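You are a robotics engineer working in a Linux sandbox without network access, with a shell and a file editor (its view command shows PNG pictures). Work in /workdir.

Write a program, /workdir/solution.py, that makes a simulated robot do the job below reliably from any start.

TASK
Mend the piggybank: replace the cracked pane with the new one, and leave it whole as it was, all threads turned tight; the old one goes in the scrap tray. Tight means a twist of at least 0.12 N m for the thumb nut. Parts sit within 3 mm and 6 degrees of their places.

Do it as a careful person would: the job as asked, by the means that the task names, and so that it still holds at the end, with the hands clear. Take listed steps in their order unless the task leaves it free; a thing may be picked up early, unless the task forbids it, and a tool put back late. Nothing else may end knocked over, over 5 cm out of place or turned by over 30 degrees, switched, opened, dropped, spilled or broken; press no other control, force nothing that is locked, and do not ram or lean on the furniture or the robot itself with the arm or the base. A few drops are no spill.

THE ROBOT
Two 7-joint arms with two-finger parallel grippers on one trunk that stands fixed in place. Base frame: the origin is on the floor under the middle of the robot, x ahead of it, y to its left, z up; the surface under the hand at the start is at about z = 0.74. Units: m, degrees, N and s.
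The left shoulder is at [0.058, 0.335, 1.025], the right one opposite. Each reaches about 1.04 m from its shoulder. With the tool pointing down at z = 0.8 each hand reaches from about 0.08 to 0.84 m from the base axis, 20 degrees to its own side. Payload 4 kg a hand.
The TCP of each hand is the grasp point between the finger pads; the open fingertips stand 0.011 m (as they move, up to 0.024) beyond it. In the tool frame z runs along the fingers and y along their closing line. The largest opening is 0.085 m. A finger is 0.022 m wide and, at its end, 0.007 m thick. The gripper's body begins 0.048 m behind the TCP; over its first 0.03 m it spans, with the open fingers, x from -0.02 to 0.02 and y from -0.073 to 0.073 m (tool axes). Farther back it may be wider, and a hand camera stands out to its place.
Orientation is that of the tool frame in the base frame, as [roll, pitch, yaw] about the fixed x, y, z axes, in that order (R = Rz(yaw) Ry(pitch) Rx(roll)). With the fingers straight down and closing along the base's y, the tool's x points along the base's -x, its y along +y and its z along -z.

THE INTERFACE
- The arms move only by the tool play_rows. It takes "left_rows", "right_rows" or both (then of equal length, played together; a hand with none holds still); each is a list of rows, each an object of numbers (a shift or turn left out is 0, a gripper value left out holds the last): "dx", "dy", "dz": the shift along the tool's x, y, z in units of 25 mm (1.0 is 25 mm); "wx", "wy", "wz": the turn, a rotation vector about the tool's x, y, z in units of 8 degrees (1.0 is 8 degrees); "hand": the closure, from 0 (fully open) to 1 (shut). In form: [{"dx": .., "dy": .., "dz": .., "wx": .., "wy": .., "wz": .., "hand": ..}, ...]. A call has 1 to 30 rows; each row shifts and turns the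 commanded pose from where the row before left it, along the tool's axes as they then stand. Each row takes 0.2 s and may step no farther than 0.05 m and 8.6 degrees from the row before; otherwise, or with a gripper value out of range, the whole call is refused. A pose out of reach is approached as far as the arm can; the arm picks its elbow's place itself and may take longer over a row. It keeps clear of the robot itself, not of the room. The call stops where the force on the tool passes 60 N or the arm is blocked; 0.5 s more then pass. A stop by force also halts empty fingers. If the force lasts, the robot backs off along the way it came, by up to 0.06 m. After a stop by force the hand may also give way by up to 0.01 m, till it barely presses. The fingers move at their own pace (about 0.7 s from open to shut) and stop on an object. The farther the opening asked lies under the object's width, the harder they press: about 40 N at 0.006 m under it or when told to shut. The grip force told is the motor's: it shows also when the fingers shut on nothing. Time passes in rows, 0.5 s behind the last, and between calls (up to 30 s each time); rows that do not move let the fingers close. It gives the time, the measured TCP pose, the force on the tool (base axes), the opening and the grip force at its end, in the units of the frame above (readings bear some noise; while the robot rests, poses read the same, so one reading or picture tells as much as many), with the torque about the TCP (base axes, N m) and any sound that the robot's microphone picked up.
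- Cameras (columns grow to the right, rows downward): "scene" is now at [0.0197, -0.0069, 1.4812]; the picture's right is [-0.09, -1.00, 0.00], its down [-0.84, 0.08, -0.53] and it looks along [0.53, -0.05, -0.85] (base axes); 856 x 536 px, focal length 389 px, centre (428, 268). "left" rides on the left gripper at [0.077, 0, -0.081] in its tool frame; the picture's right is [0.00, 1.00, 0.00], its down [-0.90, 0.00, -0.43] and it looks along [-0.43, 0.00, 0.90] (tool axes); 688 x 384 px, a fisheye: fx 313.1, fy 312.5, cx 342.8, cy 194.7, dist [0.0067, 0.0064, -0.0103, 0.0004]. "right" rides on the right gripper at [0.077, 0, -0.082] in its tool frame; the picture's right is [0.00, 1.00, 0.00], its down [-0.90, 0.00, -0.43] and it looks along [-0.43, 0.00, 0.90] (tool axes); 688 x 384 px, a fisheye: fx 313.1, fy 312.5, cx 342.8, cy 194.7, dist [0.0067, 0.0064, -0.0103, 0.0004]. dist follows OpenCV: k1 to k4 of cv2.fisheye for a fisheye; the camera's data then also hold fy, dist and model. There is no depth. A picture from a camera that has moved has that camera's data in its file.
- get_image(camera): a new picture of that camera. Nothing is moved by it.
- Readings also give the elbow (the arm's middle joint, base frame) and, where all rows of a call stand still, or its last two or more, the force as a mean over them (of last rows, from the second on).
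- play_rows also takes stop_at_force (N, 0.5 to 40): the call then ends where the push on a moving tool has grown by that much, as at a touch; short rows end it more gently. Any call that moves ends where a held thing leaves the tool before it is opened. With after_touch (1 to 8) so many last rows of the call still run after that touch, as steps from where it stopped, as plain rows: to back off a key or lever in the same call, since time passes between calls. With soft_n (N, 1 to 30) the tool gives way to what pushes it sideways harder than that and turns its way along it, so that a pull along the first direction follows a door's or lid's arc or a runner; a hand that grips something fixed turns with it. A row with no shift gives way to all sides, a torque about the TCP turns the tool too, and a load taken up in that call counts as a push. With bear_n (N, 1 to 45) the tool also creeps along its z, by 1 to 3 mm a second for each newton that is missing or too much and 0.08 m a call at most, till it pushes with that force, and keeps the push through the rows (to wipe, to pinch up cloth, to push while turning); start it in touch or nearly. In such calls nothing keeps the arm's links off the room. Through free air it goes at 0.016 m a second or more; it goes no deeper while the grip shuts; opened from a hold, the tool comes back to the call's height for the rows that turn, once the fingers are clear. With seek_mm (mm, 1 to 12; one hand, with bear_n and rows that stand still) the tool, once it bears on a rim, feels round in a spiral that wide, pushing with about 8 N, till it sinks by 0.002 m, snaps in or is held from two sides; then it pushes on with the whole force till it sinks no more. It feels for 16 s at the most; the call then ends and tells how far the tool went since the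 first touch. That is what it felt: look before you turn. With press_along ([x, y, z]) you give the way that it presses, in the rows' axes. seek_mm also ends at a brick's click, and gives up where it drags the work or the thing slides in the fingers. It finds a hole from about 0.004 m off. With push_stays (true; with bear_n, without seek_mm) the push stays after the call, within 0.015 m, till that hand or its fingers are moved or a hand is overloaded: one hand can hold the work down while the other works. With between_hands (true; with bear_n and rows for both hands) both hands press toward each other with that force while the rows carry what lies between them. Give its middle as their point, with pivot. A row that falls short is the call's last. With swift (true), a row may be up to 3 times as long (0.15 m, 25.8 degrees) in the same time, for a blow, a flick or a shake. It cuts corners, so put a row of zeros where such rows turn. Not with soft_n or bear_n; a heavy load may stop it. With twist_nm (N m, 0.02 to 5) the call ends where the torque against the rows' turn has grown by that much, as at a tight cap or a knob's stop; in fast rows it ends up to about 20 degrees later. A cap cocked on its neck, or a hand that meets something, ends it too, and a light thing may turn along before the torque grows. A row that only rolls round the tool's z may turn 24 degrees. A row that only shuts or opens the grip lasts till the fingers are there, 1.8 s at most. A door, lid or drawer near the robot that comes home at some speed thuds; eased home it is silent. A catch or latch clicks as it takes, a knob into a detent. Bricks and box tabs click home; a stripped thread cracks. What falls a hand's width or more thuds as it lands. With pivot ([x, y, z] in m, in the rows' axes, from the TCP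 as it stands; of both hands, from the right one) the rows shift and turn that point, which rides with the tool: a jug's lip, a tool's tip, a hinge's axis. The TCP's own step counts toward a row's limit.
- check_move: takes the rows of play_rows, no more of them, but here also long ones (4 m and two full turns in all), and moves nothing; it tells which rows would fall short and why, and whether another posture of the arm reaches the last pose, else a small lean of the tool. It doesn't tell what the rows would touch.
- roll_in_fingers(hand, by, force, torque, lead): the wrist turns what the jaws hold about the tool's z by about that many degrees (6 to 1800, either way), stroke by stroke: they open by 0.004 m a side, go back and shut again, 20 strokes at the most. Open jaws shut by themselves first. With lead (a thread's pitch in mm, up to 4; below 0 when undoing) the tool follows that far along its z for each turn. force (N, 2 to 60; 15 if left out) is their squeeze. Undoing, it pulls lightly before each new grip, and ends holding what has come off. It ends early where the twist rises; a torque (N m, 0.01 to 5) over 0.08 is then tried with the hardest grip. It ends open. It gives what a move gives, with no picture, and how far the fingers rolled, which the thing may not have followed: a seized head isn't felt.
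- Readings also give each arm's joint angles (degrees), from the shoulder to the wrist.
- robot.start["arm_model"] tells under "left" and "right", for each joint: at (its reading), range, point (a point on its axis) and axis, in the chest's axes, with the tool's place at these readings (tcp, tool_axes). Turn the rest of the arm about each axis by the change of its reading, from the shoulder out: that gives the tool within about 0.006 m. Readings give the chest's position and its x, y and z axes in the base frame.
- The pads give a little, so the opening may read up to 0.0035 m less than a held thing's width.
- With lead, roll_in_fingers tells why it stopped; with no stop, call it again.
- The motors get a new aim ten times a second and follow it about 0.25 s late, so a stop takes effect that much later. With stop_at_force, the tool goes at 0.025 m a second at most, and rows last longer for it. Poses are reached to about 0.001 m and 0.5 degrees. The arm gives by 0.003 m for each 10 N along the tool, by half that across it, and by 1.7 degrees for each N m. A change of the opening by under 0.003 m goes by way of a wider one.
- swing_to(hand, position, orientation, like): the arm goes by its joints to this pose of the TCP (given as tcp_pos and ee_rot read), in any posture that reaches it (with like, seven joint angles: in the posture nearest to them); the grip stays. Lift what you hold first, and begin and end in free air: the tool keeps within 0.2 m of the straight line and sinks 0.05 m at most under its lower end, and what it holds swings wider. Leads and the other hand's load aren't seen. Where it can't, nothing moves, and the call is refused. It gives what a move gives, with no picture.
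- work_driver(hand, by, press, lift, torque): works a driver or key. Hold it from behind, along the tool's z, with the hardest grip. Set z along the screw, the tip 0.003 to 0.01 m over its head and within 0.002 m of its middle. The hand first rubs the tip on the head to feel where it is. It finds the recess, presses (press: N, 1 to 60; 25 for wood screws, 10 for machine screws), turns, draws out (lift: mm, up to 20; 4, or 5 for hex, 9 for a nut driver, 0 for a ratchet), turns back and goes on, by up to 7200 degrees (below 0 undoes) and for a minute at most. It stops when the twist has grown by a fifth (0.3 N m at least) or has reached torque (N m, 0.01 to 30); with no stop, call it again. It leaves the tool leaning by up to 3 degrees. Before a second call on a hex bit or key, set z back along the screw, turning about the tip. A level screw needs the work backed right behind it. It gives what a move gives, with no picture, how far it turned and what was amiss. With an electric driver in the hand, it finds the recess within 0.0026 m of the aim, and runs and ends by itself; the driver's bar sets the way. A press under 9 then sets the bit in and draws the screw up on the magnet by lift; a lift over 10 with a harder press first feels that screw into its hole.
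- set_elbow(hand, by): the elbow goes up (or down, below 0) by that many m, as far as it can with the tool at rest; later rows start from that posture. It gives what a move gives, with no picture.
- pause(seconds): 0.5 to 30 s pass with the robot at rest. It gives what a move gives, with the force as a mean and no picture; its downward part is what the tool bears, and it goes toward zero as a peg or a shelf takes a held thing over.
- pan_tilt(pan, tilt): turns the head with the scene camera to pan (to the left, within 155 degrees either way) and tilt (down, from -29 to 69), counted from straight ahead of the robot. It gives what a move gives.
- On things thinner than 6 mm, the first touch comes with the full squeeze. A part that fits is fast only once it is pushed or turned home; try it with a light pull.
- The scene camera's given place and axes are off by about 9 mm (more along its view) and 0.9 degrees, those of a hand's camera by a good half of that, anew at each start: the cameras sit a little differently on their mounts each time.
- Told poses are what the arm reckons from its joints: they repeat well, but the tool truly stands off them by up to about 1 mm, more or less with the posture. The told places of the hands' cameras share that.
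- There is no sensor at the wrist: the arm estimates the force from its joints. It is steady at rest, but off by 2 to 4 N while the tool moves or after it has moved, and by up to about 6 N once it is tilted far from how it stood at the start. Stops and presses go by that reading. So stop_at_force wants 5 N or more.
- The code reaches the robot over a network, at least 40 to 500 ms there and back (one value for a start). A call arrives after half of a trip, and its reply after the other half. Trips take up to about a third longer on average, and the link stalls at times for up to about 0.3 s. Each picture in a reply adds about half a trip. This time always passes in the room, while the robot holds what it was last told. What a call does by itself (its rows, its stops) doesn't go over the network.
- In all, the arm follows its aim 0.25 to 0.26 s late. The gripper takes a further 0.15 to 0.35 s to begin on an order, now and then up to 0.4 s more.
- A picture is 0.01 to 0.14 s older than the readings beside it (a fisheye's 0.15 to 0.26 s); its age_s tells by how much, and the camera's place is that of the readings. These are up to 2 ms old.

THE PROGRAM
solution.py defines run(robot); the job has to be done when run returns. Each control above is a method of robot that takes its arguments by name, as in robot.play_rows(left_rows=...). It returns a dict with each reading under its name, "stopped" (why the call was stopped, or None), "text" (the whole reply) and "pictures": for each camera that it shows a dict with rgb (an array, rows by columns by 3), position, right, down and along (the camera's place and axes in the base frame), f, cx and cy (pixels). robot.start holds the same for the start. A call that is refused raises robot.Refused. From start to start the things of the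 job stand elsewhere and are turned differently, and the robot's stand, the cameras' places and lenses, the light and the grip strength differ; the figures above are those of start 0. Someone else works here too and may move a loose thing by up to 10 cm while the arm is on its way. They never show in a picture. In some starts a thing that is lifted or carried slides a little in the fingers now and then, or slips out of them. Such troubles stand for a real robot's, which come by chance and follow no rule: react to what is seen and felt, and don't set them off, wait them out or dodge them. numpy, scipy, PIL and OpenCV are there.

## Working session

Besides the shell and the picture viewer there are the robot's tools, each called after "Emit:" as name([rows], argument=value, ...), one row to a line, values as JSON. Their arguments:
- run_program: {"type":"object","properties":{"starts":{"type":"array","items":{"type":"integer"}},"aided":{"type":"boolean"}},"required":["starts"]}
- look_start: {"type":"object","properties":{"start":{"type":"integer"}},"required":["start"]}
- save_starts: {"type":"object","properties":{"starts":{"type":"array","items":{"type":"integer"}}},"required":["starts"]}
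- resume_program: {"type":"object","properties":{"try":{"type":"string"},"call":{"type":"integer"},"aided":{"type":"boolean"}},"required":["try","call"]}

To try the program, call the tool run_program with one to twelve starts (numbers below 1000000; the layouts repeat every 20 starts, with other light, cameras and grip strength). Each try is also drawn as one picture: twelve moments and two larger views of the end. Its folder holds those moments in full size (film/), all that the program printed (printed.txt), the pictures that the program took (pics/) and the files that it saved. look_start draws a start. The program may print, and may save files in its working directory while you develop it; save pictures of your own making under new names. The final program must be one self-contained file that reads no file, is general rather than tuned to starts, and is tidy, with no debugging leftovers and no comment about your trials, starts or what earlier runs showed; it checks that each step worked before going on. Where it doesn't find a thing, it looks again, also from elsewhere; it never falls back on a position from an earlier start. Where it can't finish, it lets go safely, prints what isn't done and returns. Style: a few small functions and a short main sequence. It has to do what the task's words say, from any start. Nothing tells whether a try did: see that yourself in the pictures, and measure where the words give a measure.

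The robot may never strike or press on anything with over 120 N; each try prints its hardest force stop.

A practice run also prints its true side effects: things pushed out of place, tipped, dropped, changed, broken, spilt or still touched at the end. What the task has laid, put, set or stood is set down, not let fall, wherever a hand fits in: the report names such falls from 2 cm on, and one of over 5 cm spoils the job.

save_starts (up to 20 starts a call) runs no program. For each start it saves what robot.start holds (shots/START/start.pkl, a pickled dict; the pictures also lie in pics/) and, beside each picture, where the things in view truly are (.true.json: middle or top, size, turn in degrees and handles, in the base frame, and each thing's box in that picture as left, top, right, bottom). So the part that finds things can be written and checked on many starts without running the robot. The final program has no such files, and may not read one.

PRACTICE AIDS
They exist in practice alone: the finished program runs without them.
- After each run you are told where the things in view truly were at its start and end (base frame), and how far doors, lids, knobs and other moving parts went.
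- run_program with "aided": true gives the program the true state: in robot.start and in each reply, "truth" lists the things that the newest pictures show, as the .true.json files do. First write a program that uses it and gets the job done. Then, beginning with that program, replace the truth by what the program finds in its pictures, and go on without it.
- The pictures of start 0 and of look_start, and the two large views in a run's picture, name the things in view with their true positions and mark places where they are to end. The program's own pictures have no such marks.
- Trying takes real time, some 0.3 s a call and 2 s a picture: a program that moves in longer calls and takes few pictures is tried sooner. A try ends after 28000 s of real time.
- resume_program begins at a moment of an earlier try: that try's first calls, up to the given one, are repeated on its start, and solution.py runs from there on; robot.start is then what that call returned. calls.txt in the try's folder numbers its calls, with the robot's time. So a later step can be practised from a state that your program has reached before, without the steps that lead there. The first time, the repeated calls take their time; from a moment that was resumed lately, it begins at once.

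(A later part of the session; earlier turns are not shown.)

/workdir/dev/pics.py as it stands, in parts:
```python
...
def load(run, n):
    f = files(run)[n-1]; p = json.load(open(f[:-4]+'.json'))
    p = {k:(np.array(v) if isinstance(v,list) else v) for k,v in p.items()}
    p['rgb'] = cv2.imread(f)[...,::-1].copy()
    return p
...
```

```bash
cd /workdir && cat src/b_arm.py src/c_job.py && cat dev/log.py dev/build.sh dev/sh.py dev/pics.py dev/t12.py
```

```text
# ---------------------------------------------------------------- moving

CARRY = 0.85                    # height of the TCP at which what it holds clears the pig
NUT_GRIP, KNOB_GRIP = 0.0275, 0.033     # height of the TCP over the foot of the gripped part
AROUND = 0.036                  # an opening that goes round a nut or a knob
POSTURE = [-62, 53, -110, 94, 50, 103, 137]


def upright(yaw):
    return Rotation.from_euler('xyz', [180, 0, 180 + yaw], degrees=True)


def fingers(gap):
    return {'hand': 1 - gap / 0.085}


class Arm:
    """One hand and its camera. The hand points down and is placed by its TCP and its yaw."""

    def __init__(self, robot, side):
        self.robot, self.side, self.outward = robot, side, 1 if side == 'left' else -1
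        self.home = np.array([0.42, 0.42 * self.outward, 1.05])
        self.low_yaw, self.high_yaw = sorted((-15 * self.outward, 165 * self.outward))
        self.mount, self.ring = np.zeros(6), None
        self.aim, self.aim_turn = np.zeros(3), upright(0)
        self.read(robot.start, 1)

    def read(self, reply, trust):
        """Takes a reply's readings. The aim, from which rows go on, is drawn that far toward them."""
        self.place, self.gap = np.array(reply[f'{self.side}_tcp_pos']), reply[f'{self.side}_finger_gap']
        self.turn = Rotation.from_euler('xyz', reply[f'{self.side}_ee_rot'], degrees=True)
        self.aim = self.aim + trust * (self.place - self.aim)
        self.aim_turn *= Rotation.from_rotvec(trust * (self.aim_turn.inv() * self.turn).as_rotvec())
        rough = self.outward * (125 - reply[f'{self.side}_joint angles'][6])
        self.yaw = rough + (self.aim_turn * upright(rough).inv()).as_rotvec(degrees=True)[2]
        return reply

    def path(self, place, yaw, step):
        """Rows that lead the aim there."""
        count = int(max(np.linalg.norm(place - self.aim) / step, abs(yaw - self.yaw) / 7.5)) + 1
        rows = []
        for place, yaw in zip(np.linspace(self.aim, place, count + 1)[1:], np.linspace(self.yaw, yaw, count + 1)[1:]):
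            shift = self.aim_turn.inv().apply(place - self.aim) / 0.025
            turn = (self.aim_turn.inv() * upright(yaw)).as_rotvec(degrees=True) / 8
            rows.append(dict(zip(('dx', 'dy', 'dz', 'wx', 'wy', 'wz'), map(float, (*shift, *turn)))))
            self.aim, self.aim_turn, self.yaw = place, upright(yaw), yaw
        return rows

    def play(self, rows, trust=0.0, **how):
        """Plays the rows; tells why they were stopped, if they were."""
        for first in range(0, len(rows), 30):
            reply = self.robot.play_rows(**{f'{self.side}_rows': rows[first:first + 30]}, **how)
            self.read(reply, 1 if reply['stopped'] else trust * (first + 30 >= len(rows)))
            if reply['stopped']:
                return reply['stopped']
        return None

    def move(self, place, yaw=None, step=0.03, gap=None):
        """Goes there through free air, and goes on if what the hand held has left it."""
        yaw = self.yaw if yaw is None else yaw
        for _ in range(3):
            rows = self.path(place, yaw, step) + [{}]
            rows[0].update({} if gap is None else fingers(gap))
            stopped = self.play(rows, trust=0.4)
            if np.linalg.norm(self.place - place) < 0.003 and not stopped:
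                return
        raise Failed(f'the {self.side} hand did not get to {np.round(place, 3)}: {stopped}')

    def lift(self, z=CARRY, step=0.02):
        self.move(at(self.aim, z), step=step)

    def touch(self, place):
        """Goes slowly toward the place until something is in the way; tells whether it was."""
        return bool(self.play(self.path(place, self.yaw, 0.002), stop_at_force=6))

    def grip(self, gap):
        self.play([fingers(gap)])

    def holds(self):
        return 0.016 < self.gap < 0.024

    def roll(self, **how):
        return self.read(self.robot.roll_in_fingers(hand=self.side, force=40, **how), 1)

    def look(self):
        return View(self.robot.get_image(camera=self.side)['pictures'][self.side], self.mount)

    def rest(self):
        """Goes up and aside, out of the way of the other hand and of the head's view."""
        if self.aim[2] < 0.9:
            self.move(at(self.aim, 0.9) + 0.03 * (self.home - self.aim))
        if np.linalg.norm(self.aim - self.home) > 0.01:
            self.move(self.home, 0, step=0.04)

    def limber(self):
        """Takes the posture in which the wrist has room to turn."""
        self.rest()
        self.read(self.robot.swing_to(hand=self.side, position=self.aim.tolist(), orientation=[180, 0, 180], like=POSTURE), 1)


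# ---------------------------------------------------------------- the job

def spot(robot, z, finder):
    """What the finder sees with the head's camera, which looks round until it sees something."""
    for pan, tilt in ((0, 58), (-20, 50), (20, 50), (0, 68)):
        robot.pan_tilt(pan=pan, tilt=tilt)
        view = View(robot.get_image(camera='scene')['pictures']['scene'])
        seen = finder(Overview(view, np.array([0.5, 0, z]), 0.6))
        if seen is not None and len(seen):
            return seen
    return None


def survey(arm, pig):
    """Looks at the four nuts from several sides, which sets the hand's camera right."""
    nearer = np.array([-0.02, 0.02 * arm.outward])
    arm.move(at(pig + 2 * nearer, 0.94), 0, step=0.04, gap=0.085)
    pictures = [arm.look().picture]
    ring = search_ring(View(pictures[0]), at(pig, SEAT + PANE), NUT, 0.045)
    for yaw, shift in ((-20, (0.02, 0)), (35, (0, -0.02)), (90, (-0.02, 0)), (145, (0, 0.02))):
        arm.move(at(ring.centre + nearer + shift, 0.87), yaw * arm.outward)
        pictures.append(arm.look().picture)
    result = calibrate(pictures, ring)
    if result is None:
        raise Failed('the four nuts were not made out')
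    arm.mount, arm.ring = result


def hand_for(arms, place):
    """The arm on that side, with the other one out of its way."""
    arm, other = arms if place[1] > 0 else arms[::-1]
    other.rest()
    return arm


def strokes(arm, count):
    """Half turns of the nut between the fingers, following its thread; below 0 they undo it."""
    way = np.sign(count)
    roll, back = [{'wz': way * 22.5 / 14}], [{'wz': -way * 22.5 / 14}]
    follow = [{**roll[0], 'dz': way * PITCH / 2 / 0.025}]
    for _ in range(abs(count)):
        if arm.play([fingers(0)] + roll * 7 + follow + roll * 6 + [fingers(0.028)] + back * 14):
            return
        arm.aim = arm.aim - way * PITCH / 2 * UP


def undo(arm, nut):
    arm.move(at(nut, CARRY), arm.low_yaw, gap=AROUND)
    nut = find(arm.look(), nut, NUT, 0.008)
    if nut is None:
        raise Failed('a nut was not found')
    arm.move(at(nut, CARRY))
    arm.move(nut + NUT_GRIP * UP, step=0.012)
    strokes(arm, -11)
    for _ in range(2):
        if arm.roll(by=-1800, lead=-PITCH * 1000)['stopped']:
            break
    if not arm.holds():
        raise Failed('a nut did not come off')
    arm.lift()


def free_spot(view, near):
    """The place nearest to the given one where the table is bare."""
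    sight = Overview(view, at(near, TABLE), 0.2)
    bare = sight.table
    for knob in sight.knobs():
        bare = bare & (np.linalg.norm(sight.places - knob, axis=-1) > 0.075)
    room = cv2.distanceTransform(np.uint8(bare), cv2.DIST_L2, 5) * sight.cell
    places = sight.places[room > 0.03]
    return places[np.linalg.norm(places - near, axis=-1).argmin()]


def park(arm, ring):
    near = ring.centre - [0.16, 0]
    arm.move(at(near + [0.03, 0], CARRY), 0)
    place = free_spot(arm.look(), near)
    arm.move(at(place, CARRY))
    arm.move(at(place, TABLE + NUT_GRIP + 0.012))
    arm.touch(at(place, TABLE + NUT_GRIP - 0.005))
    arm.grip(AROUND)
    arm.lift(TABLE + 0.07)
    find(arm.look(), at(place, TABLE), NUT, 0.01)
    return at(place, TABLE)


def scrap(robot, arm, ring):
    arm.rest()
    tray = spot(robot, TABLE + 0.014, Overview.tray)
    arm.move(at(ring.centre, CARRY + 0.02), 0, gap=AROUND)
    view = arm.look()
    ring = fit_ring(find_each(view, ring, SEAT, STUD, 0.006), 2) or ring
    find(view, at(ring.centre, SEAT), KNOB, 0.006)
    arm.move(at(ring.centre, CARRY))
    arm.move(at(ring.centre, SEAT + KNOB_GRIP), step=0.012)
    arm.grip(0)
    arm.lift(SEAT + KNOB_GRIP + 0.016, step=0.003)
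    arm.lift()
    arm.look()
    arm.move(at(tray + [0, 0.18], CARRY))
    seen = Overview(arm.look(), at(tray, TRAY_RIM - 0.005), 0.25).tray()
    tray = tray if seen is None else seen
    arm.move(at(tray, CARRY))
    arm.look()
    arm.move(at(tray, TRAY_RIM + KNOB_GRIP + 0.008))
    arm.touch(at(tray, TABLE + KNOB_GRIP - 0.005))
    arm.grip(AROUND)
    arm.lift(0.88)
    view = arm.look()
    Overview(view, at(tray, TRAY_RIM - 0.005), 0.25).tray()
    find(view, at(tray, TRAY_FLOOR), KNOB, 0.02)
    arm.rest()


def fit_pane(robot, arm, studs):
    knob = spot(robot, TABLE + 0.014, Overview.knobs)[0]
    arm.move(at(knob, 0.92), 0, gap=0.085)
    knob = Overview(arm.look(), at(knob, TABLE + 0.014), 0.2).knobs()[0]
    arm.move(at(knob, 0.82))
    knob = Overview(arm.look(), at(knob, TABLE + 0.014), 0.2).knobs()[0]
    arm.move(at(knob, 0.82))
    view = arm.look()
    knob = find(view, at(knob, TABLE), KNOB, 0.02)
    holes = fit_ring(find_each(view, search_ring(view, knob, HOLE, 0.003), TABLE, HOLE, 0.003))
    yaw = np.degrees(holes.angle - studs.angle) % 90
    arm.move(at(holes.centre, 0.81), yaw, gap=AROUND)
    arm.look()
    arm.move(at(holes.centre, TABLE + KNOB_GRIP), step=0.012)
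    arm.grip(0)
    arm.look()
    arm.lift()
    arm.move(arm.aim, 0)
    view = arm.look()
    held = Ring(arm.place[:2], studs.angle)
    held = fit_ring(find_each(view, held, arm.place[2] - KNOB_GRIP, HOLE, 0.005), 2)
    held = held or Ring(arm.place[:2], studs.angle)
    off, turn = held.centre - arm.place[:2], np.degrees(held.angle) - arm.yaw
    arm.move(at(studs.centre, CARRY))
    studs = fit_ring(find_each(arm.look(), studs, SEAT, STUD, 0.006), 2) or studs
    arm.move(at(studs.centre - off, STUD_TIP + KNOB_GRIP + 0.004), np.degrees(studs.angle) - turn, step=0.01)
    arm.look()
    arm.touch(at(studs.centre - off, SEAT + KNOB_GRIP - 0.005))
    arm.look()
    arm.grip(AROUND)
    arm.lift(0.87)
    view = arm.look()
    find(view, at(studs.centre, SEAT), KNOB, 0.01)
    find_each(view, studs, SEAT, STUD, 0.006)
    arm.rest()


def refit(arm, nut, stud):
    arm.move(at(nut, CARRY), 0, gap=AROUND)
    arm.lift(TABLE + 0.07)
    nut = find(arm.look(), nut, NUT, 0.02)
    arm.move(at(nut, TABLE + 0.06))
    arm.move(nut + NUT_GRIP * UP, step=0.012)
    arm.grip(0)
    arm.lift()
    arm.move(at(stud, CARRY), arm.high_yaw)
    view = arm.look()
    held = find(view, arm.place - NUT_GRIP * UP, NUT, 0.006, least=0.3)
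    seen = find(view, stud, STUD, 0.008)
    stud = stud if seen is None else seen
    over = stud + (0 if held is None else arm.place - held)
    arm.move(at(over, STUD_TIP + NUT_GRIP + 0.004), step=0.01)
    arm.look()
    arm.touch(at(over, SEAT + NUT_GRIP))
    arm.look()
    if stud[0] < arm.ring.centre[0]:
        arm.play([{}] * 3 + [{'wz': 1.5}] * 15, trust=1, bear_n=4)
        arm.look()
        arm.grip(0.028)
        arm.play([{'wz': -1.5}] * 15)
    else:
        strokes(arm, 1)
    for n in (1, 2, 7):
        arm.look()
        strokes(arm, n)
    arm.look()
    for _ in range(3):
        stopped = arm.roll(by=720, lead=PITCH * 1000, torque=0.2)['stopped']
        arm.look()
        if stopped:
            break
    arm.lift()
    arm.look()


def run(robot):
    arms = left, right = Arm(robot, 'left'), Arm(robot, 'right')
    left.limber()
    right.limber()
    pig = spot(robot, SEAT, Overview.pig)
    survey(left, pig)
    left.rest()
    survey(right, pig)
    parked = []
    for k in (2, 3, 0, 1):
        arm = hand_for(arms, right.ring.place(k, SEAT))
        undo(arm, arm.ring.place(k, SEAT + PANE))
        parked.append(park(arm, arm.ring))
        arm.lift()
    left.rest()
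    scrap(robot, right, right.ring)
    fit_pane(robot, left, left.ring)
    for k, nut in zip((0, 2, 3, 1), parked):
        arm = hand_for(arms, right.ring.place(k, SEAT))
        refit(arm, nut, arm.ring.place(k, SEAT))
    left.rest()
    right.rest()


# ---- development logging (not part of the final program)
import sys as _sys, pickle as _pickle, traceback as _tb
_log = None
def _w(*a):
    global _log
    if _log is None:
        _log = open('log.txt', 'w')
    print(*a, file=_log, flush=True)
def _f(x):
    if isinstance(x, Ring): return 'Ring(%.4f %.4f %.2f)' % (x.centre[0], x.centre[1], np.degrees(x.angle))
    if isinstance(x, Part): return next((k for k, v in globals().items() if v is x), 'part')
    if isinstance(x, Arm): return x.side
    if isinstance(x, np.ndarray): return '[' + ' '.join('%.4f' % v for v in x.ravel()[:8]) + ']'
    if isinstance(x, (float, np.floating)): return '%.4f' % x
    if isinstance(x, dict): return '{' + ', '.join('%s: %s' % (k, _f(v)) for k, v in x.items() if k != 'rgb') + '}'
    if isinstance(x, (list, tuple)): return '(' + ', '.join(_f(v) for v in x[:6]) + ')'
    if isinstance(x, (int, str, bool, type(None), np.integer, np.bool_)): return str(x)
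    return type(x).__name__
def _who():
    f, names = _sys._getframe(2), []
    while f:
        n = f.f_code.co_name
        if f.f_globals is globals() and not n.startswith(('_', '<')) and n not in ('run', 'play'): names.append(n)
        f = f.f_back
    return '.'.join(names[::-1])
class _Robot:
    def __init__(s, r): s._r, s._n, s._p = r, 0, 0
    def __getattr__(s, name):
        a = getattr(s._r, name)
        if name in ('start', 'Refused'): return a
        def _call(**kw):
            who = _who()
            try:
                r = a(**kw)
            except Exception as e:
                _w('!!', who, name, 'raised', e); raise
            s._n += 1
            if name == 'get_image':
                s._p += 1
                _w(f'#{s._n} {who} PIC {s._p:03d} {kw["camera"]}')
                for t in r.get('truth') or []:
                    if t['name'] in ('thumb nut', 'new pane', 'cracked pane', 'scrap tray', 'piggy bank') and 'centre' in t:
                        _w('       T', t['name'], t['centre'], 'yaw', t.get('yaw'), 'tilt', t.get('tilt'), t.get('foot_top_z'))
            else:
                k = kw.get('hand') or ('left' if 'left_rows' in kw else 'right')
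                extra = {x: y for x, y in kw.items() if not x.endswith('_rows') and x != 'hand'}
                if k + '_tcp_pos' in r:
                    _w(f'#{s._n} {who} {"" if name == "play_rows" else name} {extra or ""} t={r["clock"]} {k[0]}', r[k + '_tcp_pos'], r[k + '_ee_rot'], 'F', r.get(k + '_mean force', r[k + '_force']), 'Tz', r[k + '_ft_torque'][2], 'gap', r[k + '_finger_gap'], r[k + '_grip_force'], 'j7', r[k + '_joint angles'][6], ('STOP ' + r['stopped'][:150]) if r.get('stopped') else '')
                    if name == 'swing_to': _w('       joints', r[k + '_joint angles'])
                for l in r['text'].split('\n'):
                    if not l.startswith(('left_', 'right_', 'chest', 'head', 'clock', 'truth')) and l.strip() and (name == 'roll_in_fingers' or 'sound' in l or 'heard' in l or 'microphone' in l or 'seek_mm' in kw): _w('       |', l[:300])
            return r
        return _call
def _wrap(owner, name):
    fn = owner[name] if isinstance(owner, dict) else getattr(owner, name)
    def _g(*a, **k):
        out = fn(*a, **k)
        if 'calibrate' not in _who():
            _w('    >', name, *[_f(x) for x in a if not isinstance(x, (View, Overview, _Robot)) and name != 'calibrate'], '=>', _f(out), *(['score %.2f' % _best[0]] if name == 'find' else []))
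        return out
    if isinstance(owner, dict): owner[name] = _g
    else: setattr(owner, name, _g)
_best = [0]
_mm = match_map
def match_map(*a):
    m = _mm(*a); _best[0] = m.max(); return m
for _n in ('find', 'fit_ring', 'search_ring', 'calibrate', 'free_spot'):
    if _n in globals(): _wrap(globals(), _n)
for _n in ('pig', 'tray', 'knobs', 'nuts'):
    if hasattr(Overview, _n): _wrap(Overview, _n)
_run = run
def run(robot):
    try:
        _run(_Robot(robot))
    except Exception as e:
        _w(_tb.format_exc()); print('EXC', repr(e)[:200])
#!/bin/bash
# build.sh [final | extra files...]
cd /workdir
if [ "$1" = final ]; then cat src/a_*.py src/b_*.py src/c_*.py > solution.py
else cat src/a_*.py src/b_*.py src/c_*.py "$@" dev/log.py > solution.py; fi
python3 -c "import ast;ast.parse(open('solution.py').read())" && wc -l solution.py
import sys,re
# sh.py run from to : compact log; truth only for things that changed
run,a,b=sys.argv[1],int(sys.argv[2]),int(sys.argv[3]); n=0; seen=set(); last=[]
for l in open(f'runs/{run}/log.txt'):
    l=l.rstrip()
    m=re.match(r'#(\d+)',l)
    if m: n=int(m.group(1))
    if l.startswith('       T'):
        q=re.match(r'\s+T (.*?) \[(.*?)\] yaw (\S+) tilt (\S+) (.*)',l); c=[float(x) for x in q.group(2).split(',')]; y=float(q.group(3))
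        hit=[o for o in last if o[0]==q.group(1) and max(abs(u-v) for u,v in zip(o[1],c))<0.0035 and abs(o[1][2]-c[2])<0.0005 and abs(o[2]-y)<3 and o[3]==q.group(4)]
        if hit or q.group(1)=='piggy bank': continue
        last=[o for o in last if not(o[0]==q.group(1) and (o[0]!='thumb nut' or max(abs(u-v) for u,v in zip(o[1],c))<0.02))]+[(q.group(1),c,y,q.group(4))]
    if a<=n<=b and not (('strokes' in l and l.startswith('#') and 'STOP' not in l) and 'all' not in sys.argv):
        l=re.sub(r'STOP stopped in row (\d+) \(\w+ hand\): (.{0,50}).*',r'STOP row \1 \2',l); l=re.sub(r' j7 \S+','',l) if 'j7' not in sys.argv else l
        print(l.replace(', ',' ')[:230])
import glob, json, re, sys, cv2, numpy as np
def files(run):
    return [f for f in sorted(glob.glob(f'{run}/pics/*.png'), key=lambda f:int(f.split('/')[-1].split('_')[0])) if not f.split('/')[-1].startswith('000')]
def load(run, n):
    f = files(run)[n-1]; p = json.load(open(f[:-4]+'.json'))
    p = {k:(np.array(v) if isinstance(v,list) else v) for k,v in p.items()}
    p['rgb'] = cv2.imread(f)[...,::-1].copy()
    return p
def mounts(run):
    out=[np.array([float(x) for x in m.split()]) for m in re.findall(r'> calibrate => \(\[([^\]]*)\]', open(f'{run}/log.txt').read())]
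    return out
if __name__ == '__main__':
    # pics.py cols scale run:n,n,n ...
    cols, scale = int(sys.argv[1]), float(sys.argv[2]); ims=[]
    for a in sys.argv[3:]:
        run, ns = a.split(':')
        for n in ns.split(','):
            im = cv2.imread(files('runs/'+run)[int(n)-1])
            if im.shape[1]!=688: im=cv2.resize(im,(613,384),interpolation=cv2.INTER_AREA)
            im = cv2.resize(im,None,fx=scale,fy=scale,interpolation=cv2.INTER_CUBIC if scale>1 else cv2.INTER_AREA)
            cv2.putText(im,f'{run}:{n}',(5,15),0,0.5,(0,255,255),1); ims.append(im)
    h=max(i.shape[0] for i in ims); w=max(i.shape[1] for i in ims)
    ims=[cv2.copyMakeBorder(i,0,h-i.shape[0],0,w-i.shape[1],0) for i in ims]
    while len(ims)%cols: ims.append(np.zeros_like(ims[0]))
    cv2.imwrite('view/m.png',np.vstack([np.hstack(ims[k:k+cols]) for k in range(0,len(ims),cols)]))
import sys, pickle, glob, json, time, re
sys.path.insert(0,'src'); sys.path.insert(0,'dev')
from a_vision import *
import pics as P
np.set_printoptions(precision=0, suppress=True, linewidth=200)
for s in range(20):
    st=pickle.load(open(f'shots/{s}/start.pkl','rb'))
    T={t['name']:np.array(t.get('centre',t.get('top'))) for t in json.load(open(f'shots/{s}/pics/000_scene.true.json'))['things']}
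    v=View(st['pictures']['scene']); t0=time.time()
    o=Overview(v,TABLE+0.014); tr=o.trays(); kn=o.knobs(); nu=o.nuts()
    f=lambda ps,n: [(p-T[n][:2])*1000 for p in ps]
    k=o.distance(T['new pane'])<0.04; i=np.argsort(-o.red[k])[40]
    print(s,'tray',f(tr,'scrap tray'),'knobs',f(kn,'new pane'),'red %.2f yel %.2f'%(o.red[k][i],np.median(o.yellow[k][o.red[k]>=o.red[k][i]])),'nuts',len(nu),'%.1f'%(time.time()-t0))
```

View /workdir/start0/pics/000_scene.png

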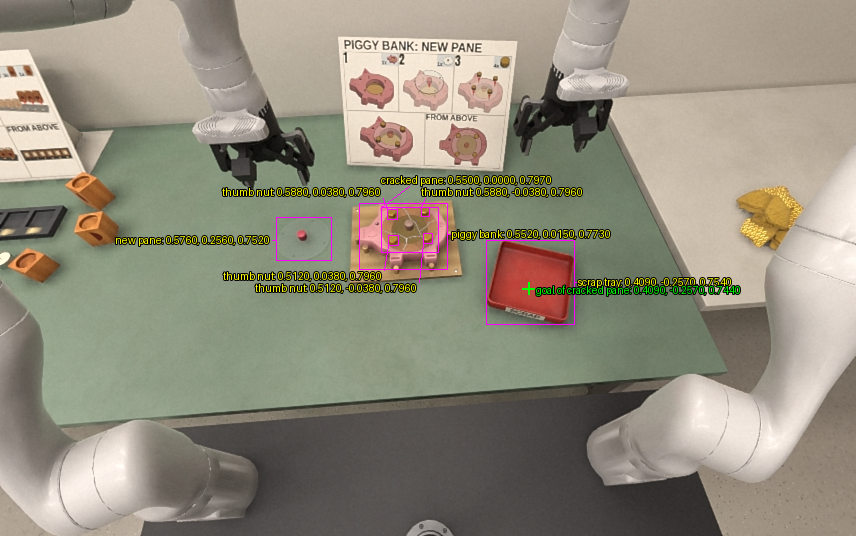

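```bash
cd /workdir && ls runs dev dev/src_v1 && python3 -c "
import json
d=json.load(open('shots/0/pics/000_scene.true.json'))
for t in d['things']: print(t)
" && python3 dev/sh.py 009_start0 0 60 | head -120
```

```text
dev:
base.py
build.sh
cases.pkl
e1.py
e2.py
e3.py
e4.py
log.py
mont.py
mounts_R.pkl
pics.py
sh.py
src_v1
t1.py
t10.py
t11.py
t12.py
t2.py
t3.py
t4.py
t5.py
t6.py
t7.py
t8.py
t9.py
vis.py

dev/src_v1:
a_vision.py
b_arm.py
c_job.py

runs:
002_start0
003_start0
004_start0
004_start10
005_start1
005_start12
005_start13
005_start15
005_start18
005_start19
005_start2
005_start3
005_start4
005_start5
005_start7
005_start9
006_start0
006_start15
006_start4
006_start5
007_start0
007_start18
007_start4
007_start5
008_start0
008_start18
008_start19
008_start4
009_start0
009_start19
009_start4
009_start7
{'name': 'new pane', 'centre': [0.576, 0.256, 0.752], 'size': [0.128, 0.128, 0.024], 'yaw': 116.0, 'tilt': 0, 'foot_top_z': [0.74, 0.764], 'box': [276, 217, 331, 260]}
{'name': 'thumb nut', 'centre': [0.588, -0.038, 0.796], 'size': [0.02, 0.02, 0.015], 'yaw': -90.0, 'tilt': 0, 'foot_top_z': [0.789, 0.804], 'box': [421, 207, 429, 216]}
{'name': 'thumb nut', 'centre': [0.588, 0.038, 0.796], 'size': [0.02, 0.02, 0.015], 'yaw': -90.0, 'tilt': 0, 'foot_top_z': [0.789, 0.804], 'box': [387, 209, 397, 219]}
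{'name': 'thumb nut', 'centre': [0.512, 0.038, 0.796], 'size': [0.02, 0.02, 0.015], 'yaw': -90.0, 'tilt': 0, 'foot_top_z': [0.789, 0.804], 'box': [388, 235, 398, 245]}
{'name': 'thumb nut', 'centre': [0.512, -0.038, 0.796], 'size': [0.02, 0.02, 0.015], 'yaw': -90.0, 'tilt': 0, 'foot_top_z': [0.789, 0.804], 'box': [423, 233, 432, 243]}
{'name': 'cracked pane', 'centre': [0.55, 0.0, 0.797], 'size': [0.128, 0.128, 0.024], 'yaw': -90.0, 'tilt': 0, 'foot_top_z': [0.785, 0.809], 'box': [381, 207, 438, 252]}
{'name': 'pig scrap', 'top': [0.409, -0.257, 0.744], 'size': [0.159, 0.159], 'yaw': -111.0}
{'name': 'scrap tray', 'centre': [0.409, -0.257, 0.754], 'size': [0.165, 0.165, 0.028], 'yaw': -111.0, 'tilt': 0, 'foot_top_z': [0.74, 0.768], 'box': [486, 240, 574, 324]}
{'name': 'piggy bank', 'centre': [0.552, 0.015, 0.773], 'size': [0.203, 0.172, 0.048], 'yaw': -90.0, 'tilt': 0, 'foot_top_z': [0.749, 0.797], 'box': [359, 203, 447, 269]}
#1 limber.rest.move   t=2.0 l [0.4201 0.4195 1.0501] [179.8 0.1 179.9] F [1.6 -1.8 -1.6] Tz 0.12 gap 0.0851 0.1
#2 limber swing_to {'position': [0.42003999999999997 0.4198 1.05004] 'orientation': [180 0 180] 'like': [-62 53 -110 94 50 103 137]} t=4.5 l [0.4198 0.42 1.0504] [-179.9 0.0 180.0] F [-0.7 -1.4 -1.4] Tz 0.02 gap 0.0851 0.0
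       joints [-63.1 52.2 -109.3 94.2 49.8 102.4 137.7]
#3 limber.rest.move   t=6.3 r [0.42 -0.4208 1.0503] [179.9 0.1 180.0] F [-1.0 -0.9 -2.2] Tz -0.07 gap 0.0851 0.0
#4 limber swing_to {'position': [0.42 -0.42031999999999997 1.05012] 'orientation': [180 0 180] 'like': [-62 53 -110 94 50 103 137]} t=8.3 r [0.4198 -0.4199 1.0502] [179.8 0.2 179.9] F [-0.2 -1.0 -1.5] Tz 0.04 gap 0.0851 0.1
       joints [-63.3 52.2 -109.4 94.3 49.8 102.2 137.6]
#5 spot pan_tilt {'pan': 0 'tilt': 58} t=9.4 r [0.4197 -0.42 1.0503] [179.9 0.2 179.9] F [0.3 -1.4 -1.7] Tz -0.01 gap 0.0851 0.1
#6 spot PIC 001 scene
       T new pane [0.576 0.256 0.752] yaw 116.0 tilt 0 [0.74 0.764]
       T thumb nut [0.588 -0.038 0.796] yaw -90.0 tilt 0 [0.789 0.804]
       T thumb nut [0.588 0.038 0.796] yaw -90.0 tilt 0 [0.789 0.804]
       T thumb nut [0.512 0.038 0.796] yaw -90.0 tilt 0 [0.789 0.804]
       T thumb nut [0.512 -0.038 0.796] yaw -90.0 tilt 0 [0.789 0.804]
       T cracked pane [0.55 0.0 0.797] yaw -90.0 tilt 0 [0.785 0.809]
       T scrap tray [0.409 -0.257 0.754] yaw -111.0 tilt 0 [0.74 0.768]
    > pig => [0.5700 -0.0100]
#7 survey.move   t=12.8 l [0.5298 0.0297 0.9394] [179.9 0.1 180.0] F [0.8 -1.1 -1.1] Tz 0.07 gap 0.0851 0.0
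#8 survey.look PIC 002 left
    > search_ring [0.5700 -0.0100 0.7890] NUT 0.0450 => Ring(0.5466 -0.0016 45.00)
#9 survey.move   t=14.5 l [0.5465 0.0179 0.8697] [179.8 0.0 160.1] F [0.5 -0.5 -0.6] Tz 0.04 gap 0.0851 0.1
#10 survey.look PIC 003 left
#11 survey.move   t=17.0 l [0.527 -0.0013 0.87] [179.8 0.2 -145.1] F [0.5 -1.5 -0.2] Tz 0.02 gap 0.0851 0.1
#12 survey.look PIC 004 left
#13 survey.move   t=19.5 l [0.5068 0.0179 0.8697] [-179.9 -0.1 -90.1] F [0.6 -1.8 -0.2] Tz 0.04 gap 0.0851 0.1
#14 survey.look PIC 005 left
#15 survey.move   t=22.1 l [0.5264 0.0384 0.8694] [179.8 -0.2 -35.1] F [-0.5 -2.9 -0.7] Tz 0.04 gap 0.0851 0.0
#16 survey.look PIC 006 left
    > calibrate => ([0.0014 0.0050 -0.0045 0.0048 -0.0010 0.0013] Ring(0.5511 -0.0015 45.21))
#17 rest.move   t=23.8 l [0.5238 0.0497 0.9049] [179.9 -0.2 -35.2] F [-0.2 -0.9 -0.8] Tz 0.0 gap 0.0851 0.1
#18 rest.move   t=28.6 l [0.4187 0.4201 1.0503] [179.9 -0.4 -179.8] F [0.0 -1.2 -0.8] Tz 0.07 gap 0.0851 0.0
#19 survey.move   t=31.7 r [0.529 -0.0508 0.938] [-179.6 -0.4 179.9] F [-0.6 -1.1 -1.0] Tz -0.03 gap 0.0851 0.1
#20 survey.look PIC 007 right
    > search_ring [0.5700 -0.0100 0.7890] NUT 0.0450 => Ring(0.5580 -0.0046 45.00)
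#21 survey.move   t=33.3 r [0.5576 -0.0257 0.869] [-180.0 -0.2 -160.0] F [-0.3 -1.7 -1.1] Tz -0.18 gap 0.0851 0.1
#22 survey.look PIC 008 right
#23 survey.move   t=35.9 r [0.5378 -0.045 0.8693] [179.9 0.2 145.3] F [-2.1 -0.3 -1.0] Tz -0.03 gap 0.0851 0.1
#24 survey.look PIC 009 right
#25 survey.move   t=38.4 r [0.518 -0.0249 0.8692] [-179.9 -0.1 90.1] F [-0.1 -1.6 -1.4] Tz 0.03 gap 0.0851 0.0
#26 survey.look PIC 010 right
#27 survey.move   t=41.0 r [0.5382 -0.005 0.869] [-179.9 0.1 35.0] F [0.1 -1.4 -1.8] Tz 0.2 gap 0.0851 0.0
#28 survey.look PIC 011 right
    > calibrate => ([0.0029 -0.0073 0.0034 0.0053 0.0117 0.0064] Ring(0.5488 0.0005 44.62))
#29 undo.move   t=43.5 r [0.5103 -0.0377 0.8496] [179.8 -0.1 14.9] F [-1.2 -0.8 -0.9] Tz 0.02 gap 0.0365 0.1
#30 undo.look PIC 012 right
    > find [0.5103 -0.0374 0.7890] NUT 0.0080 => [0.5101 -0.0375 0.7890] score 0.87
#31 undo.move   t=44.6 r [0.5103 -0.0376 0.8496] [179.8 -0.1 14.9] F [-1.0 -1.0 -1.1] Tz 0.02 gap 0.0365 0.1
#32 undo.move   t=46.0 r [0.5093 -0.0375 0.8163] [-179.8 -0.1 14.9] F [-0.8 0.9 -2.9] Tz -0.04 gap 0.0365 0.0
#44 undo.roll roll_in_fingers {'force': 40 'by': -1800 'lead': -0.8} t=139.3 r [0.5103 -0.0369 0.8261] [179.9 0.2 -125.3] F [0.0 -1.3 -1.6] Tz -0.02 gap 0.0184 40.3 STOP it has come off its thread and is still held
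       | fingers rolled: -220.0
       | strokes: 2
       | stopped: it has come off its thread and is still held
#45 undo.lift.move   t=140.5 r [0.5108 -0.0365 0.8506] [179.9 0.2 -125.3] F [-0.7 -0.6 -1.7] Tz -0.03 gap 0.0184 40.2
#46 park.move   t=142.9 r [0.4188 0.0001 0.8507] [180.0 0.0 -179.9] F [-0.2 -0.5 -1.8] Tz 0.01 gap 0.0184 39.5
#47 park.look PIC 013 right
       T thumb nut [0.419 0.0 0.831] yaw -112.0 tilt 0 [0.823 0.838]
    > knobs => ()
    > free_spot [0.3888 0.0005] => [0.3888 0.0005]
#48 park.move   t=144.2 r [0.3893 0.0002 0.8501] [180.0 0.0 -179.8] F [-0.9 -2.9 -2.9] Tz -0.2 gap 0.0184 40.0
#49 park.move   t=145.6 r [0.3885 0.0001 0.7794] [180.0 0.0 -179.8] F [-1.7 -1.3 -2.6] Tz -0.05 gap 0.0184 39.7
#50 park.touch  {'stop_at_force': 6} t=148.1 r [0.3888 -0.0 0.7673] [180.0 0.0 -179.9] F [-0.7 -3.0 -0.5] Tz 0.13 gap 0.0184 39.9 STOP row 9 the force on the tool changed by as much as was as
#51 park.grip   t=149.2 r [0.3888 -0.0 0.7673] [180.0 0.0 -179.9] F [-0.44 -2.53 -0.95] Tz 0.12 gap 0.0355 0.1
#52 park.lift.move   t=150.7 r [0.3885 -0.0002 0.8098] [180.0 -0.1 -179.9] F [-2.1 -2.2 -1.9] Tz -0.09 gap 0.0355 0.0
#53 park.look PIC 014 right
       T thumb nut [0.389 0.0 0.747] yaw -112.0 tilt 0 [0.74 0.755]
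    > find [0.3888 0.0005 0.7400] NUT 0.0100 => [0.3866 -0.0001 0.7400] score 0.93
#54 lift.move   t=152.2 r [0.3889 0.0002 0.8504] [180.0 0.0 -179.9] F [-1.4 -2.1 -2.4] Tz -0.02 gap 0.0355 0.0
#55 undo.move   t=157.6 r [0.5863 -0.0376 0.8496] [-179.8 0.2 15.2] F [-0.6 -1.1 -3.6] Tz 0.01 gap 0.0355 0.0
#56 undo.look PIC 015 right
    > find [0.5867 -0.0379 0.7890] NUT 0.0080 => [0.5858 -0.0380 0.7890] score 0.85
#57 undo.move   t=158.8 r [0.5864 -0.0378 0.8501] [-179.8 0.1 15.2] F [-0.5 -0.7 -2.7] Tz 0.07 gap 0.0355 0.0
#58 undo.move   t=160.1 r [0.5857 -0.0382 0.8163] [179.8 -0.1 14.8] F [-1.2 -1.2 -1.6] Tz 0.08 gap 0.0355 0.0
```

```bash
cd /workdir && python3 dev/sh.py 009_start0 122 260 | cut -c1-200 | head -150
```

```text
#125 undo.roll roll_in_fingers {'force': 40 'by': -1800 'lead': -0.8} t=490.8 l [0.5109 0.0348 0.8273] [179.7 -0.2 114.9] F [0.1 -0.7 -2.2] Tz -0.02 gap 0.0184 39.5 STOP it has come off its thread and
       | fingers rolled: -310.0
       | strokes: 2
       | stopped: it has come off its thread and is still held
#126 undo.lift.move   t=491.9 l [0.5108 0.0351 0.8499] [-180.0 0.2 115.0] F [-0.2 -0.5 -3.0] Tz 0.06 gap 0.0184 39.5
#127 park.move   t=498.6 l [0.4432 0.0071 0.8494] [-180.0 0.1 -106.0] F [0.4 -0.8 -0.6] Tz -0.03 gap 0.0184 39.8
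#128 park.move   t=501.3 l [0.4211 -0.0015 0.8494] [180.0 0.0 -179.8] F [-0.5 -1.9 -1.0] Tz 0.02 gap 0.0184 40.0
#129 park.look PIC 022 left
       T thumb nut [0.42 -0.001 0.829] yaw 113.0 tilt 0 [0.822 0.837]
    > knobs => ()
    > free_spot [0.3911 -0.0015] => [0.3911 0.0385]
#130 park.move   t=502.7 l [0.3912 0.0384 0.8495] [180.0 -0.1 -179.8] F [1.0 -1.6 -1.9] Tz 0.07 gap 0.0184 40.4
#131 park.move   t=504.1 l [0.3905 0.0381 0.7791] [-179.9 -0.1 -179.8] F [1.2 -1.0 -1.5] Tz 0.01 gap 0.0184 40.7
#132 park.touch  {'stop_at_force': 6} t=506.6 l [0.3911 0.0382 0.7678] [-179.9 -0.1 -179.8] F [0.5 -0.8 -0.5] Tz 0.17 gap 0.0184 40.1 STOP row 9 the force on the tool changed by as much as was as
#133 park.grip   t=507.9 l [0.3911 0.0382 0.7678] [-179.9 -0.1 -179.8] F [0.43 -0.55 -1.26] Tz 0.04 gap 0.0355 0.0
#134 park.lift.move   t=509.3 l [0.3911 0.0379 0.8102] [179.7 0.1 -179.8] F [0.2 -0.9 -1.7] Tz 0.02 gap 0.0355 0.1
#135 park.look PIC 023 left
       T thumb nut [0.39 0.039 0.747] yaw 113.0 tilt 0 [0.74 0.755]
    > find [0.3911 0.0385 0.7400] NUT 0.0100 => [0.3906 0.0377 0.7400] score 0.91
#136 lift.move   t=510.7 l [0.3908 0.0387 0.851] [179.7 0.1 -179.7] F [0.4 -0.5 -0.3] Tz 0.07 gap 0.0355 0.0
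#137 rest.move   t=511.9 l [0.3921 0.0497 0.9061] [-179.9 0.1 -179.7] F [0.1 -1.3 -0.5] Tz -0.04 gap 0.0355 0.0
#138 rest.move   t=514.8 l [0.421 0.4196 1.0494] [-179.9 0.0 179.8] F [0.4 -0.9 -0.4] Tz 0.09 gap 0.0355 0.1
#139 scrap.spot pan_tilt {'pan': 0 'tilt': 58} t=515.9 r [0.4186 -0.4196 1.0505] [-179.8 0.2 -180.0] F [0.0 -1.0 -2.2] Tz 0.06 gap 0.0355 0.1
#140 scrap.spot PIC 024 scene
    > tray => [0.4320 -0.2700]
#141 scrap.move   t=520.4 r [0.5488 0.0009 0.8692] [-179.7 0.2 -180.0] F [-1.0 -2.4 -1.8] Tz 0.01 gap 0.0355 0.0
#142 scrap.look PIC 025 right
    > find [0.5872 0.0385 0.7850] STUD 0.0060 => None score 0.33
    > find [0.5108 0.0390 0.7850] STUD 0.0060 => [0.5114 0.0371 0.7850] score 0.76
    > find [0.5103 -0.0374 0.7850] STUD 0.0060 => [0.5120 -0.0398 0.7850] score 0.71
    > find [0.5867 -0.0379 0.7850] STUD 0.0060 => [0.5875 -0.0323 0.7850] score 0.50
    > fit_ring {1: [0.5114 0.0371 0.7850] 2: [0.5120 -0.0398 0.7850] 3: [0.5875 -0.0323 0.7850]} 2 => Ring(0.5499 -0.0011 45.41)
    > find [0.5499 -0.0011 0.7850] KNOB 0.0060 => [0.5501 -0.0008 0.7850] score 0.68
#143 scrap.move   t=521.5 r [0.5498 -0.0012 0.85] [-179.8 0.2 -180.0] F [-0.2 -2.1 -3.2] Tz 0.09 gap 0.0355 0.0
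#144 scrap.move   t=522.9 r [0.5495 -0.0008 0.8175] [179.8 0.1 179.9] F [-1.8 -1.0 -1.7] Tz 0.01 gap 0.0355 0.1
#145 scrap.grip   t=524.3 r [0.5495 -0.0009 0.8177] [179.8 0.1 179.9] F [-2.07 -1.88 -1.06] Tz -0.05 gap 0.0208 39.2
#146 scrap.lift.move   t=526.3 r [0.55 -0.0011 0.834] [179.8 0.1 179.9] F [-0.6 -1.8 -2.4] Tz 0.12 gap 0.0208 39.1
#147 scrap.lift.move   t=527.3 r [0.55 -0.0013 0.8499] [-179.9 -0.3 179.9] F [-1.9 -2.0 -2.1] Tz 0.04 gap 0.0208 39.7
#148 scrap.look PIC 026 right
       T cracked pane [0.551 -0.002 0.829] yaw -89.0 tilt 0 [0.816 0.842]
#149 scrap.move   t=529.5 r [0.4319 -0.0898 0.8496] [-179.9 0.1 179.9] F [-0.8 -1.3 -2.9] Tz -0.03 gap 0.0208 39.9
#150 scrap.look PIC 027 right
       T cracked pane [0.433 -0.09 0.829] yaw -89.0 tilt 0 [0.816 0.841]
    > tray => [0.4080 -0.2580]
#151 scrap.move   t=531.7 r [0.4077 -0.2587 0.8494] [-179.9 0.1 179.9] F [-2.4 -0.6 -3.0] Tz -0.07 gap 0.0208 39.7
#152 scrap.look PIC 028 right
       T cracked pane [0.408 -0.259 0.829] yaw -89.0 tilt 0 [0.816 0.841]
#153 scrap.move   t=533.0 r [0.4078 -0.2572 0.8087] [-179.9 0.1 179.9] F [-0.4 -0.8 -3.4] Tz 0.16 gap 0.0208 40.2
#154 scrap.touch  {'stop_at_force': 6} t=537.5 r [0.4082 -0.258 0.7769] [-180.0 0.1 180.0] F [-1.4 -1.5 -0.8] Tz -0.03 gap 0.0208 40.4 STOP row 19 the force on the tool changed by as much as was as
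#155 scrap.grip   t=538.6 r [0.4082 -0.258 0.7769] [-180.0 0.1 180.0] F [-0.58 -0.92 -0.9] Tz 0.04 gap 0.0365 0.0
#156 scrap.lift.move   t=540.6 r [0.4078 -0.2575 0.8803] [-180.0 -0.2 180.0] F [-1.5 -1.5 -2.1] Tz 0.05 gap 0.0365 0.1
#157 scrap.look PIC 029 right
       T cracked pane [0.409 -0.258 0.756] yaw -89.0 tilt 0 [0.744 0.768]
    > tray => None
    > find [0.4080 -0.2580 0.7440] KNOB 0.0200 => [0.4071 -0.2573 0.7440] score 0.69
#158 scrap.rest.move   t=541.9 r [0.4089 -0.2627 0.905] [179.9 -0.1 180.0] F [0.7 -1.6 -2.2] Tz -0.04 gap 0.0365 0.0
#159 scrap.rest.move   t=543.9 r [0.4198 -0.4203 1.0498] [179.9 -0.1 180.0] F [-1.2 -1.3 -1.7] Tz 0.03 gap 0.0365 0.0
#160 fit_pane.spot pan_tilt {'pan': 0 'tilt': 58} t=545.0 r [0.4199 -0.4202 1.0499] [179.9 -0.1 180.0] F [-1.5 -1.1 -1.4] Tz 0.01 gap 0.0365 0.1
#161 fit_pane.spot PIC 030 scene
    > knobs => ([0.5953 0.2396])
#162 fit_pane.move   t=548.0 l [0.5949 0.2383 0.9192] [-179.8 0.0 179.8] F [0.5 -0.9 -0.7] Tz 0.08 gap 0.0851 0.1
#163 fit_pane.look PIC 031 left
    > knobs => ([0.5773 0.2557])
#164 fit_pane.move   t=549.8 l [0.5777 0.2548 0.8197] [179.8 0.1 179.8] F [0.3 -1.0 -1.2] Tz 0.07 gap 0.0851 0.0
#165 fit_pane.look PIC 032 left
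    > knobs => ([0.5790 0.2554])
#166 fit_pane.move   t=550.9 l [0.5785 0.2548 0.82] [179.8 0.1 179.8] F [0.1 -0.4 -1.6] Tz 0.08 gap 0.0851 0.0
#167 fit_pane.look PIC 033 left
    > find [0.5790 0.2554 0.7400] KNOB 0.0200 => [0.5770 0.2552 0.7400] score 0.89
    > search_ring [0.5770 0.2552 0.7400] HOLE 0.0030 => Ring(0.5776 0.2552 71.00)
    > find [0.5952 0.3063 0.7400] HOLE 0.0030 => [0.5954 0.3068 0.7400] score 0.85
    > find [0.5266 0.2728 0.7400] HOLE 0.0030 => [0.5259 0.2727 0.7400] score 0.57
    > find [0.5601 0.2042 0.7400] HOLE 0.0030 => [0.5598 0.2035 0.7400] score 0.89
    > find [0.6287 0.2377 0.7400] HOLE 0.0030 => [0.6289 0.2374 0.7400] score 0.80
    > fit_ring {0: [0.5954 0.3068 0.7400] 1: [0.5259 0.2727 0.7400] 2: [0.5598 0.2035 0.7400] 3: [0.6289 0.2374 0.7400]} => Ring(0.5775 0.2551 71.03)
#168 fit_pane.move   t=552.8 l [0.5775 0.2547 0.8099] [-179.9 0.0 -154.2] F [-0.7 -0.2 -1.3] Tz -0.04 gap 0.0365 0.1
#169 fit_pane.look PIC 034 left
#170 fit_pane.move   t=554.5 l [0.5776 0.2555 0.7732] [-179.9 -0.1 -154.2] F [0.3 -1.4 -0.8] Tz 0.1 gap 0.0365 0.1
#171 fit_pane.grip   t=555.9 l [0.5776 0.2555 0.7735] [-179.9 -0.1 -154.3] F [0.23 -1.2 -0.52] Tz 0.07 gap 0.0208 39.4
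#172 fit_pane.look PIC 035 left
#173 fit_pane.lift.move   t=557.7 l [0.5777 0.2553 0.8503] [-179.9 0.0 -154.2] F [0.2 -0.7 -2.0] Tz -0.05 gap 0.0208 39.8
#174 fit_pane.move   t=559.3 l [0.5776 0.2553 0.8497] [-179.9 0.0 -179.9] F [0.1 -1.4 -0.9] Tz -0.02 gap 0.0208 39.7
#175 fit_pane.look PIC 036 left
       T new pane [0.576 0.256 0.828] yaw 90.0 tilt 0 [0.816 0.84]
    > find [0.6156 0.2936 0.8167] HOLE 0.0050 => None score 0.27
    > find [0.5393 0.2933 0.8167] HOLE 0.0050 => [0.5388 0.2929 0.8167] score 0.80
    > find [0.5396 0.2170 0.8167] HOLE 0.0050 => [0.5393 0.2158 0.8167] score 0.84
    > find [0.6159 0.2173 0.8167] HOLE 0.0050 => None score 0.36
    > fit_ring {1: [0.5388 0.2929 0.8167] 2: [0.5393 0.2158 0.8167]} 2 => Ring(0.5772 0.2546 45.42)
#176 fit_pane.move   t=562.0 l [0.5504 -0.0013 0.8499] [-180.0 0.0 179.8] F [0.1 -1.5 -1.6] Tz 0.09 gap 0.0208 40.0
#177 fit_pane.look PIC 037 left
       T new pane [0.549 -0.001 0.829] yaw 90.0 tilt 0 [0.816 0.841]
    > find [0.5892 0.0368 0.7850] STUD 0.0060 => [0.5888 0.0372 0.7850] score 0.51
    > find [0.5128 0.0365 0.7850] STUD 0.0060 => [0.5125 0.0356 0.7850] score 0.66
    > find [0.5131 -0.0398 0.7850] STUD 0.0060 => [0.5135 -0.0413 0.7850] score 0.73
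    > find [0.5894 -0.0395 0.7850] STUD 0.0060 => None score 0.33
    > fit_ring {0: [0.5888 0.0372 0.7850] 1: [0.5125 0.0356 0.7850] 2: [0.5135 -0.0413 0.7850]} 2 => Ring(0.5512 -0.0020 46.11)
#178 fit_pane.move   t=563.5 l [0.5516 -0.0014 0.8333] [180.0 0.1 -179.3] F [0.6 -1.1 -1.2] Tz 0.19 gap 0.0208 39.5
#179 fit_pane.look PIC 038 left
       T new pane [0.55 0.0 0.812] yaw 91.0 tilt 0 [0.8 0.824]
#180 fit_pane.touch  {'stop_at_force': 6} t=566.6 l [0.5517 -0.0011 0.8184] [180.0 0.1 -179.4] F [-0.1 -0.5 -0.5] Tz 0.15 gap 0.0208 39.9 STOP row 11 the force on the tool changed by as much as was as
#181 fit_pane.look PIC 039 left
       T new pane [0.55 -0.001 0.797] yaw 91.0 tilt 0 [0.785 0.809]
#182 fit_pane.grip   t=567.9 l [0.5517 -0.0012 0.8184] [180.0 0.1 -179.3] F [0.15 -0.31 -0.67] Tz 0.13 gap 0.0365 0.1
#183 fit_pane.lift.move   t=569.3 l [0.5514 -0.0013 0.8698] [180.0 0.1 -179.3] F [1.3 -1.1 -1.0] Tz 0.04 gap 0.0365 0.1
#184 fit_pane.look PIC 040 left
    > find [0.5512 -0.0020 0.7850] KNOB 0.0100 => [0.5509 -0.0018 0.7850] score 0.91
    > find [0.5887 0.0370 0.7850] STUD 0.0060 => None score 0.30
    > find [0.5123 0.0355 0.7850] STUD 0.0060 => [0.5120 0.0351 0.7850] score 0.75
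    > find [0.5138 -0.0409 0.7850] STUD 0.0060 => [0.5134 -0.0415 0.7850] score 0.88
    > find [0.5902 -0.0394 0.7850] STUD 0.0060 => None score 0.38
#185 fit_pane.rest.move   t=570.7 l [0.548 0.0116 0.9052] [-180.0 -0.2 -179.3] F [-0.3 -0.8 -1.3] Tz 0.07 gap 0.0365 0.0
#186 fit_pane.rest.move   t=573.9 l [0.4187 0.4199 1.0521] [180.0 0.1 -179.8] F [-0.2 -1.5 -0.6] Tz -0.03 gap 0.0365 0.0
#187 refit.move   t=577.9 l [0.3888 0.0 0.8491] [179.9 -0.1 -179.9] F [1.4 -2.0 -0.6] Tz 0.14 gap 0.0365 0.1
#188 refit.lift.move   t=579.0 l [0.3883 0.0004 0.8093] [-180.0 -0.2 -179.9] F [0.3 -0.5 0.8] Tz 0.11 gap 0.0365 0.1
#189 refit.look PIC 041 left
    > find [0.3888 0.0005 0.7400] NUT 0.0200 => [0.3895 -0.0027 0.7400] score 0.92
#190 refit.move   t=580.2 l [0.3891 -0.0021 0.8001] [-180.0 -0.1 -179.9] F [0.8 -0.8 0.2] Tz 0.08 gap 0.0365 0.0
#191 refit.move   t=581.6 l [0.3897 -0.003 0.7678] [-180.0 -0.2 -179.9] F [0.1 -1.4 -0.7] Tz 0.19 gap 0.0365 0.0
#192 refit.grip   t=582.8 l [0.3897 -0.003 0.7678] [-180.0 -0.2 -179.9] F [0.12 -1.63 -0.65] Tz 0.09 gap 0.0184 39.6
#193 refit.lift.move   t=584.6 l [0.3899 -0.0025 0.8501] [-180.0 -0.1 -179.8] F [0.4 -1.9 -1.0] Tz -0.01 gap 0.0184 40.0
#194 refit.move   t=589.8 l [0.59 0.0363 0.8504] [-179.9 -0.2 -15.3] F [0.0 -1.3 -1.5] Tz -0.04 gap 0.0184 39.6
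#195 refit.look PIC 042 left
       T thumb nut [0.591 0.036 0.83] yaw 52.0 tilt 0 [0.823 0.838]
    > find [0.5900 0.0363 0.8229] NUT 0.0060 => [0.5918 0.0350 0.8229] score 0.80
    > find [0.5892 0.0368 0.7850] STUD 0.0080 => [0.5892 0.0367 0.7850] score 0.82
#196 refit.move   t=591.4 l [0.5871 0.0383 0.8292] [-179.9 -0.2 -15.3] F [0.0 -1.5 -1.2] Tz -0.01 gap 0.0184 40.4
#197 refit.look PIC 043 left
       T thumb nut [0.589 0.038 0.809] yaw 52.0 tilt 0 [0.802 0.817]
#198 refit.touch  {'stop_at_force': 6} t=593.7 l [0.587 0.038 0.8212] [180.0 0.2 -15.3] F [-0.2 -2.5 0.0] Tz -0.03 gap 0.0184 39.7 STOP row 8 the force on the tool changed by as much as was as
#199 refit.look PIC 044 left
       T thumb nut [0.588 0.038 0.801] yaw 52.0 tilt 0 [0.794 0.809]
#201 refit.look PIC 045 left
       T thumb nut [0.587 0.037 0.801] yaw -128.0 tilt 0 [0.793 0.808]
#203 refit.look PIC 046 left
       T thumb nut [0.588 0.039 0.8] yaw 52.0 tilt 0 [0.793 0.808]
#206 refit.look PIC 047 left
#214 refit.look PIC 048 left
       T thumb nut [0.587 0.038 0.797] yaw -127.0 tilt 0 [0.789 0.804]
#215 refit.roll roll_in_fingers {'force': 40 'by': 720 'lead': 0.8 'torque': 0.2} t=704.9 l [0.5875 0.0383 0.8167] [-179.9 0.2 -42.6] F [-0.88 -0.83 -0.96] Tz 0.06 gap 0.0288 0.0 STOP the twist at the
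       | fingers rolled: 201.0
       | strokes: 4
       | stopped: the twist at the wrist rose to the torque asked for
#216 refit.look PIC 049 left
       T thumb nut [0.588 0.038 0.796] yaw 25.0 tilt 0 [0.789 0.804]
#217 refit.lift.move   t=706.2 l [0.5873 0.0381 0.8497] [-179.9 0.2 -42.5] F [0.3 -0.7 -0.6] Tz 0.06 gap 0.0288 0.0
#218 refit.look PIC 050 left
#219 hand_for.rest.move   t=707.6 l [0.5826 0.0498 0.9066] [179.7 -0.2 -42.5] F [-0.2 -1.5 -0.8] Tz 0.0 gap 0.0288 0.0
#220 hand_for.rest.move   t=712.4 l [0.4198 0.4198 1.0502] [-179.9 0.1 -179.9] F [0.4 -1.0 -0.2] Tz 0.11 gap 0.0288 0.0
#221 refit.move   t=716.4 r [0.3496 0.0004 0.8497] [-180.0 -0.1 180.0] F [-0.1 -2.1 -2.8] Tz 0.03 gap 0.0365 0.1
```

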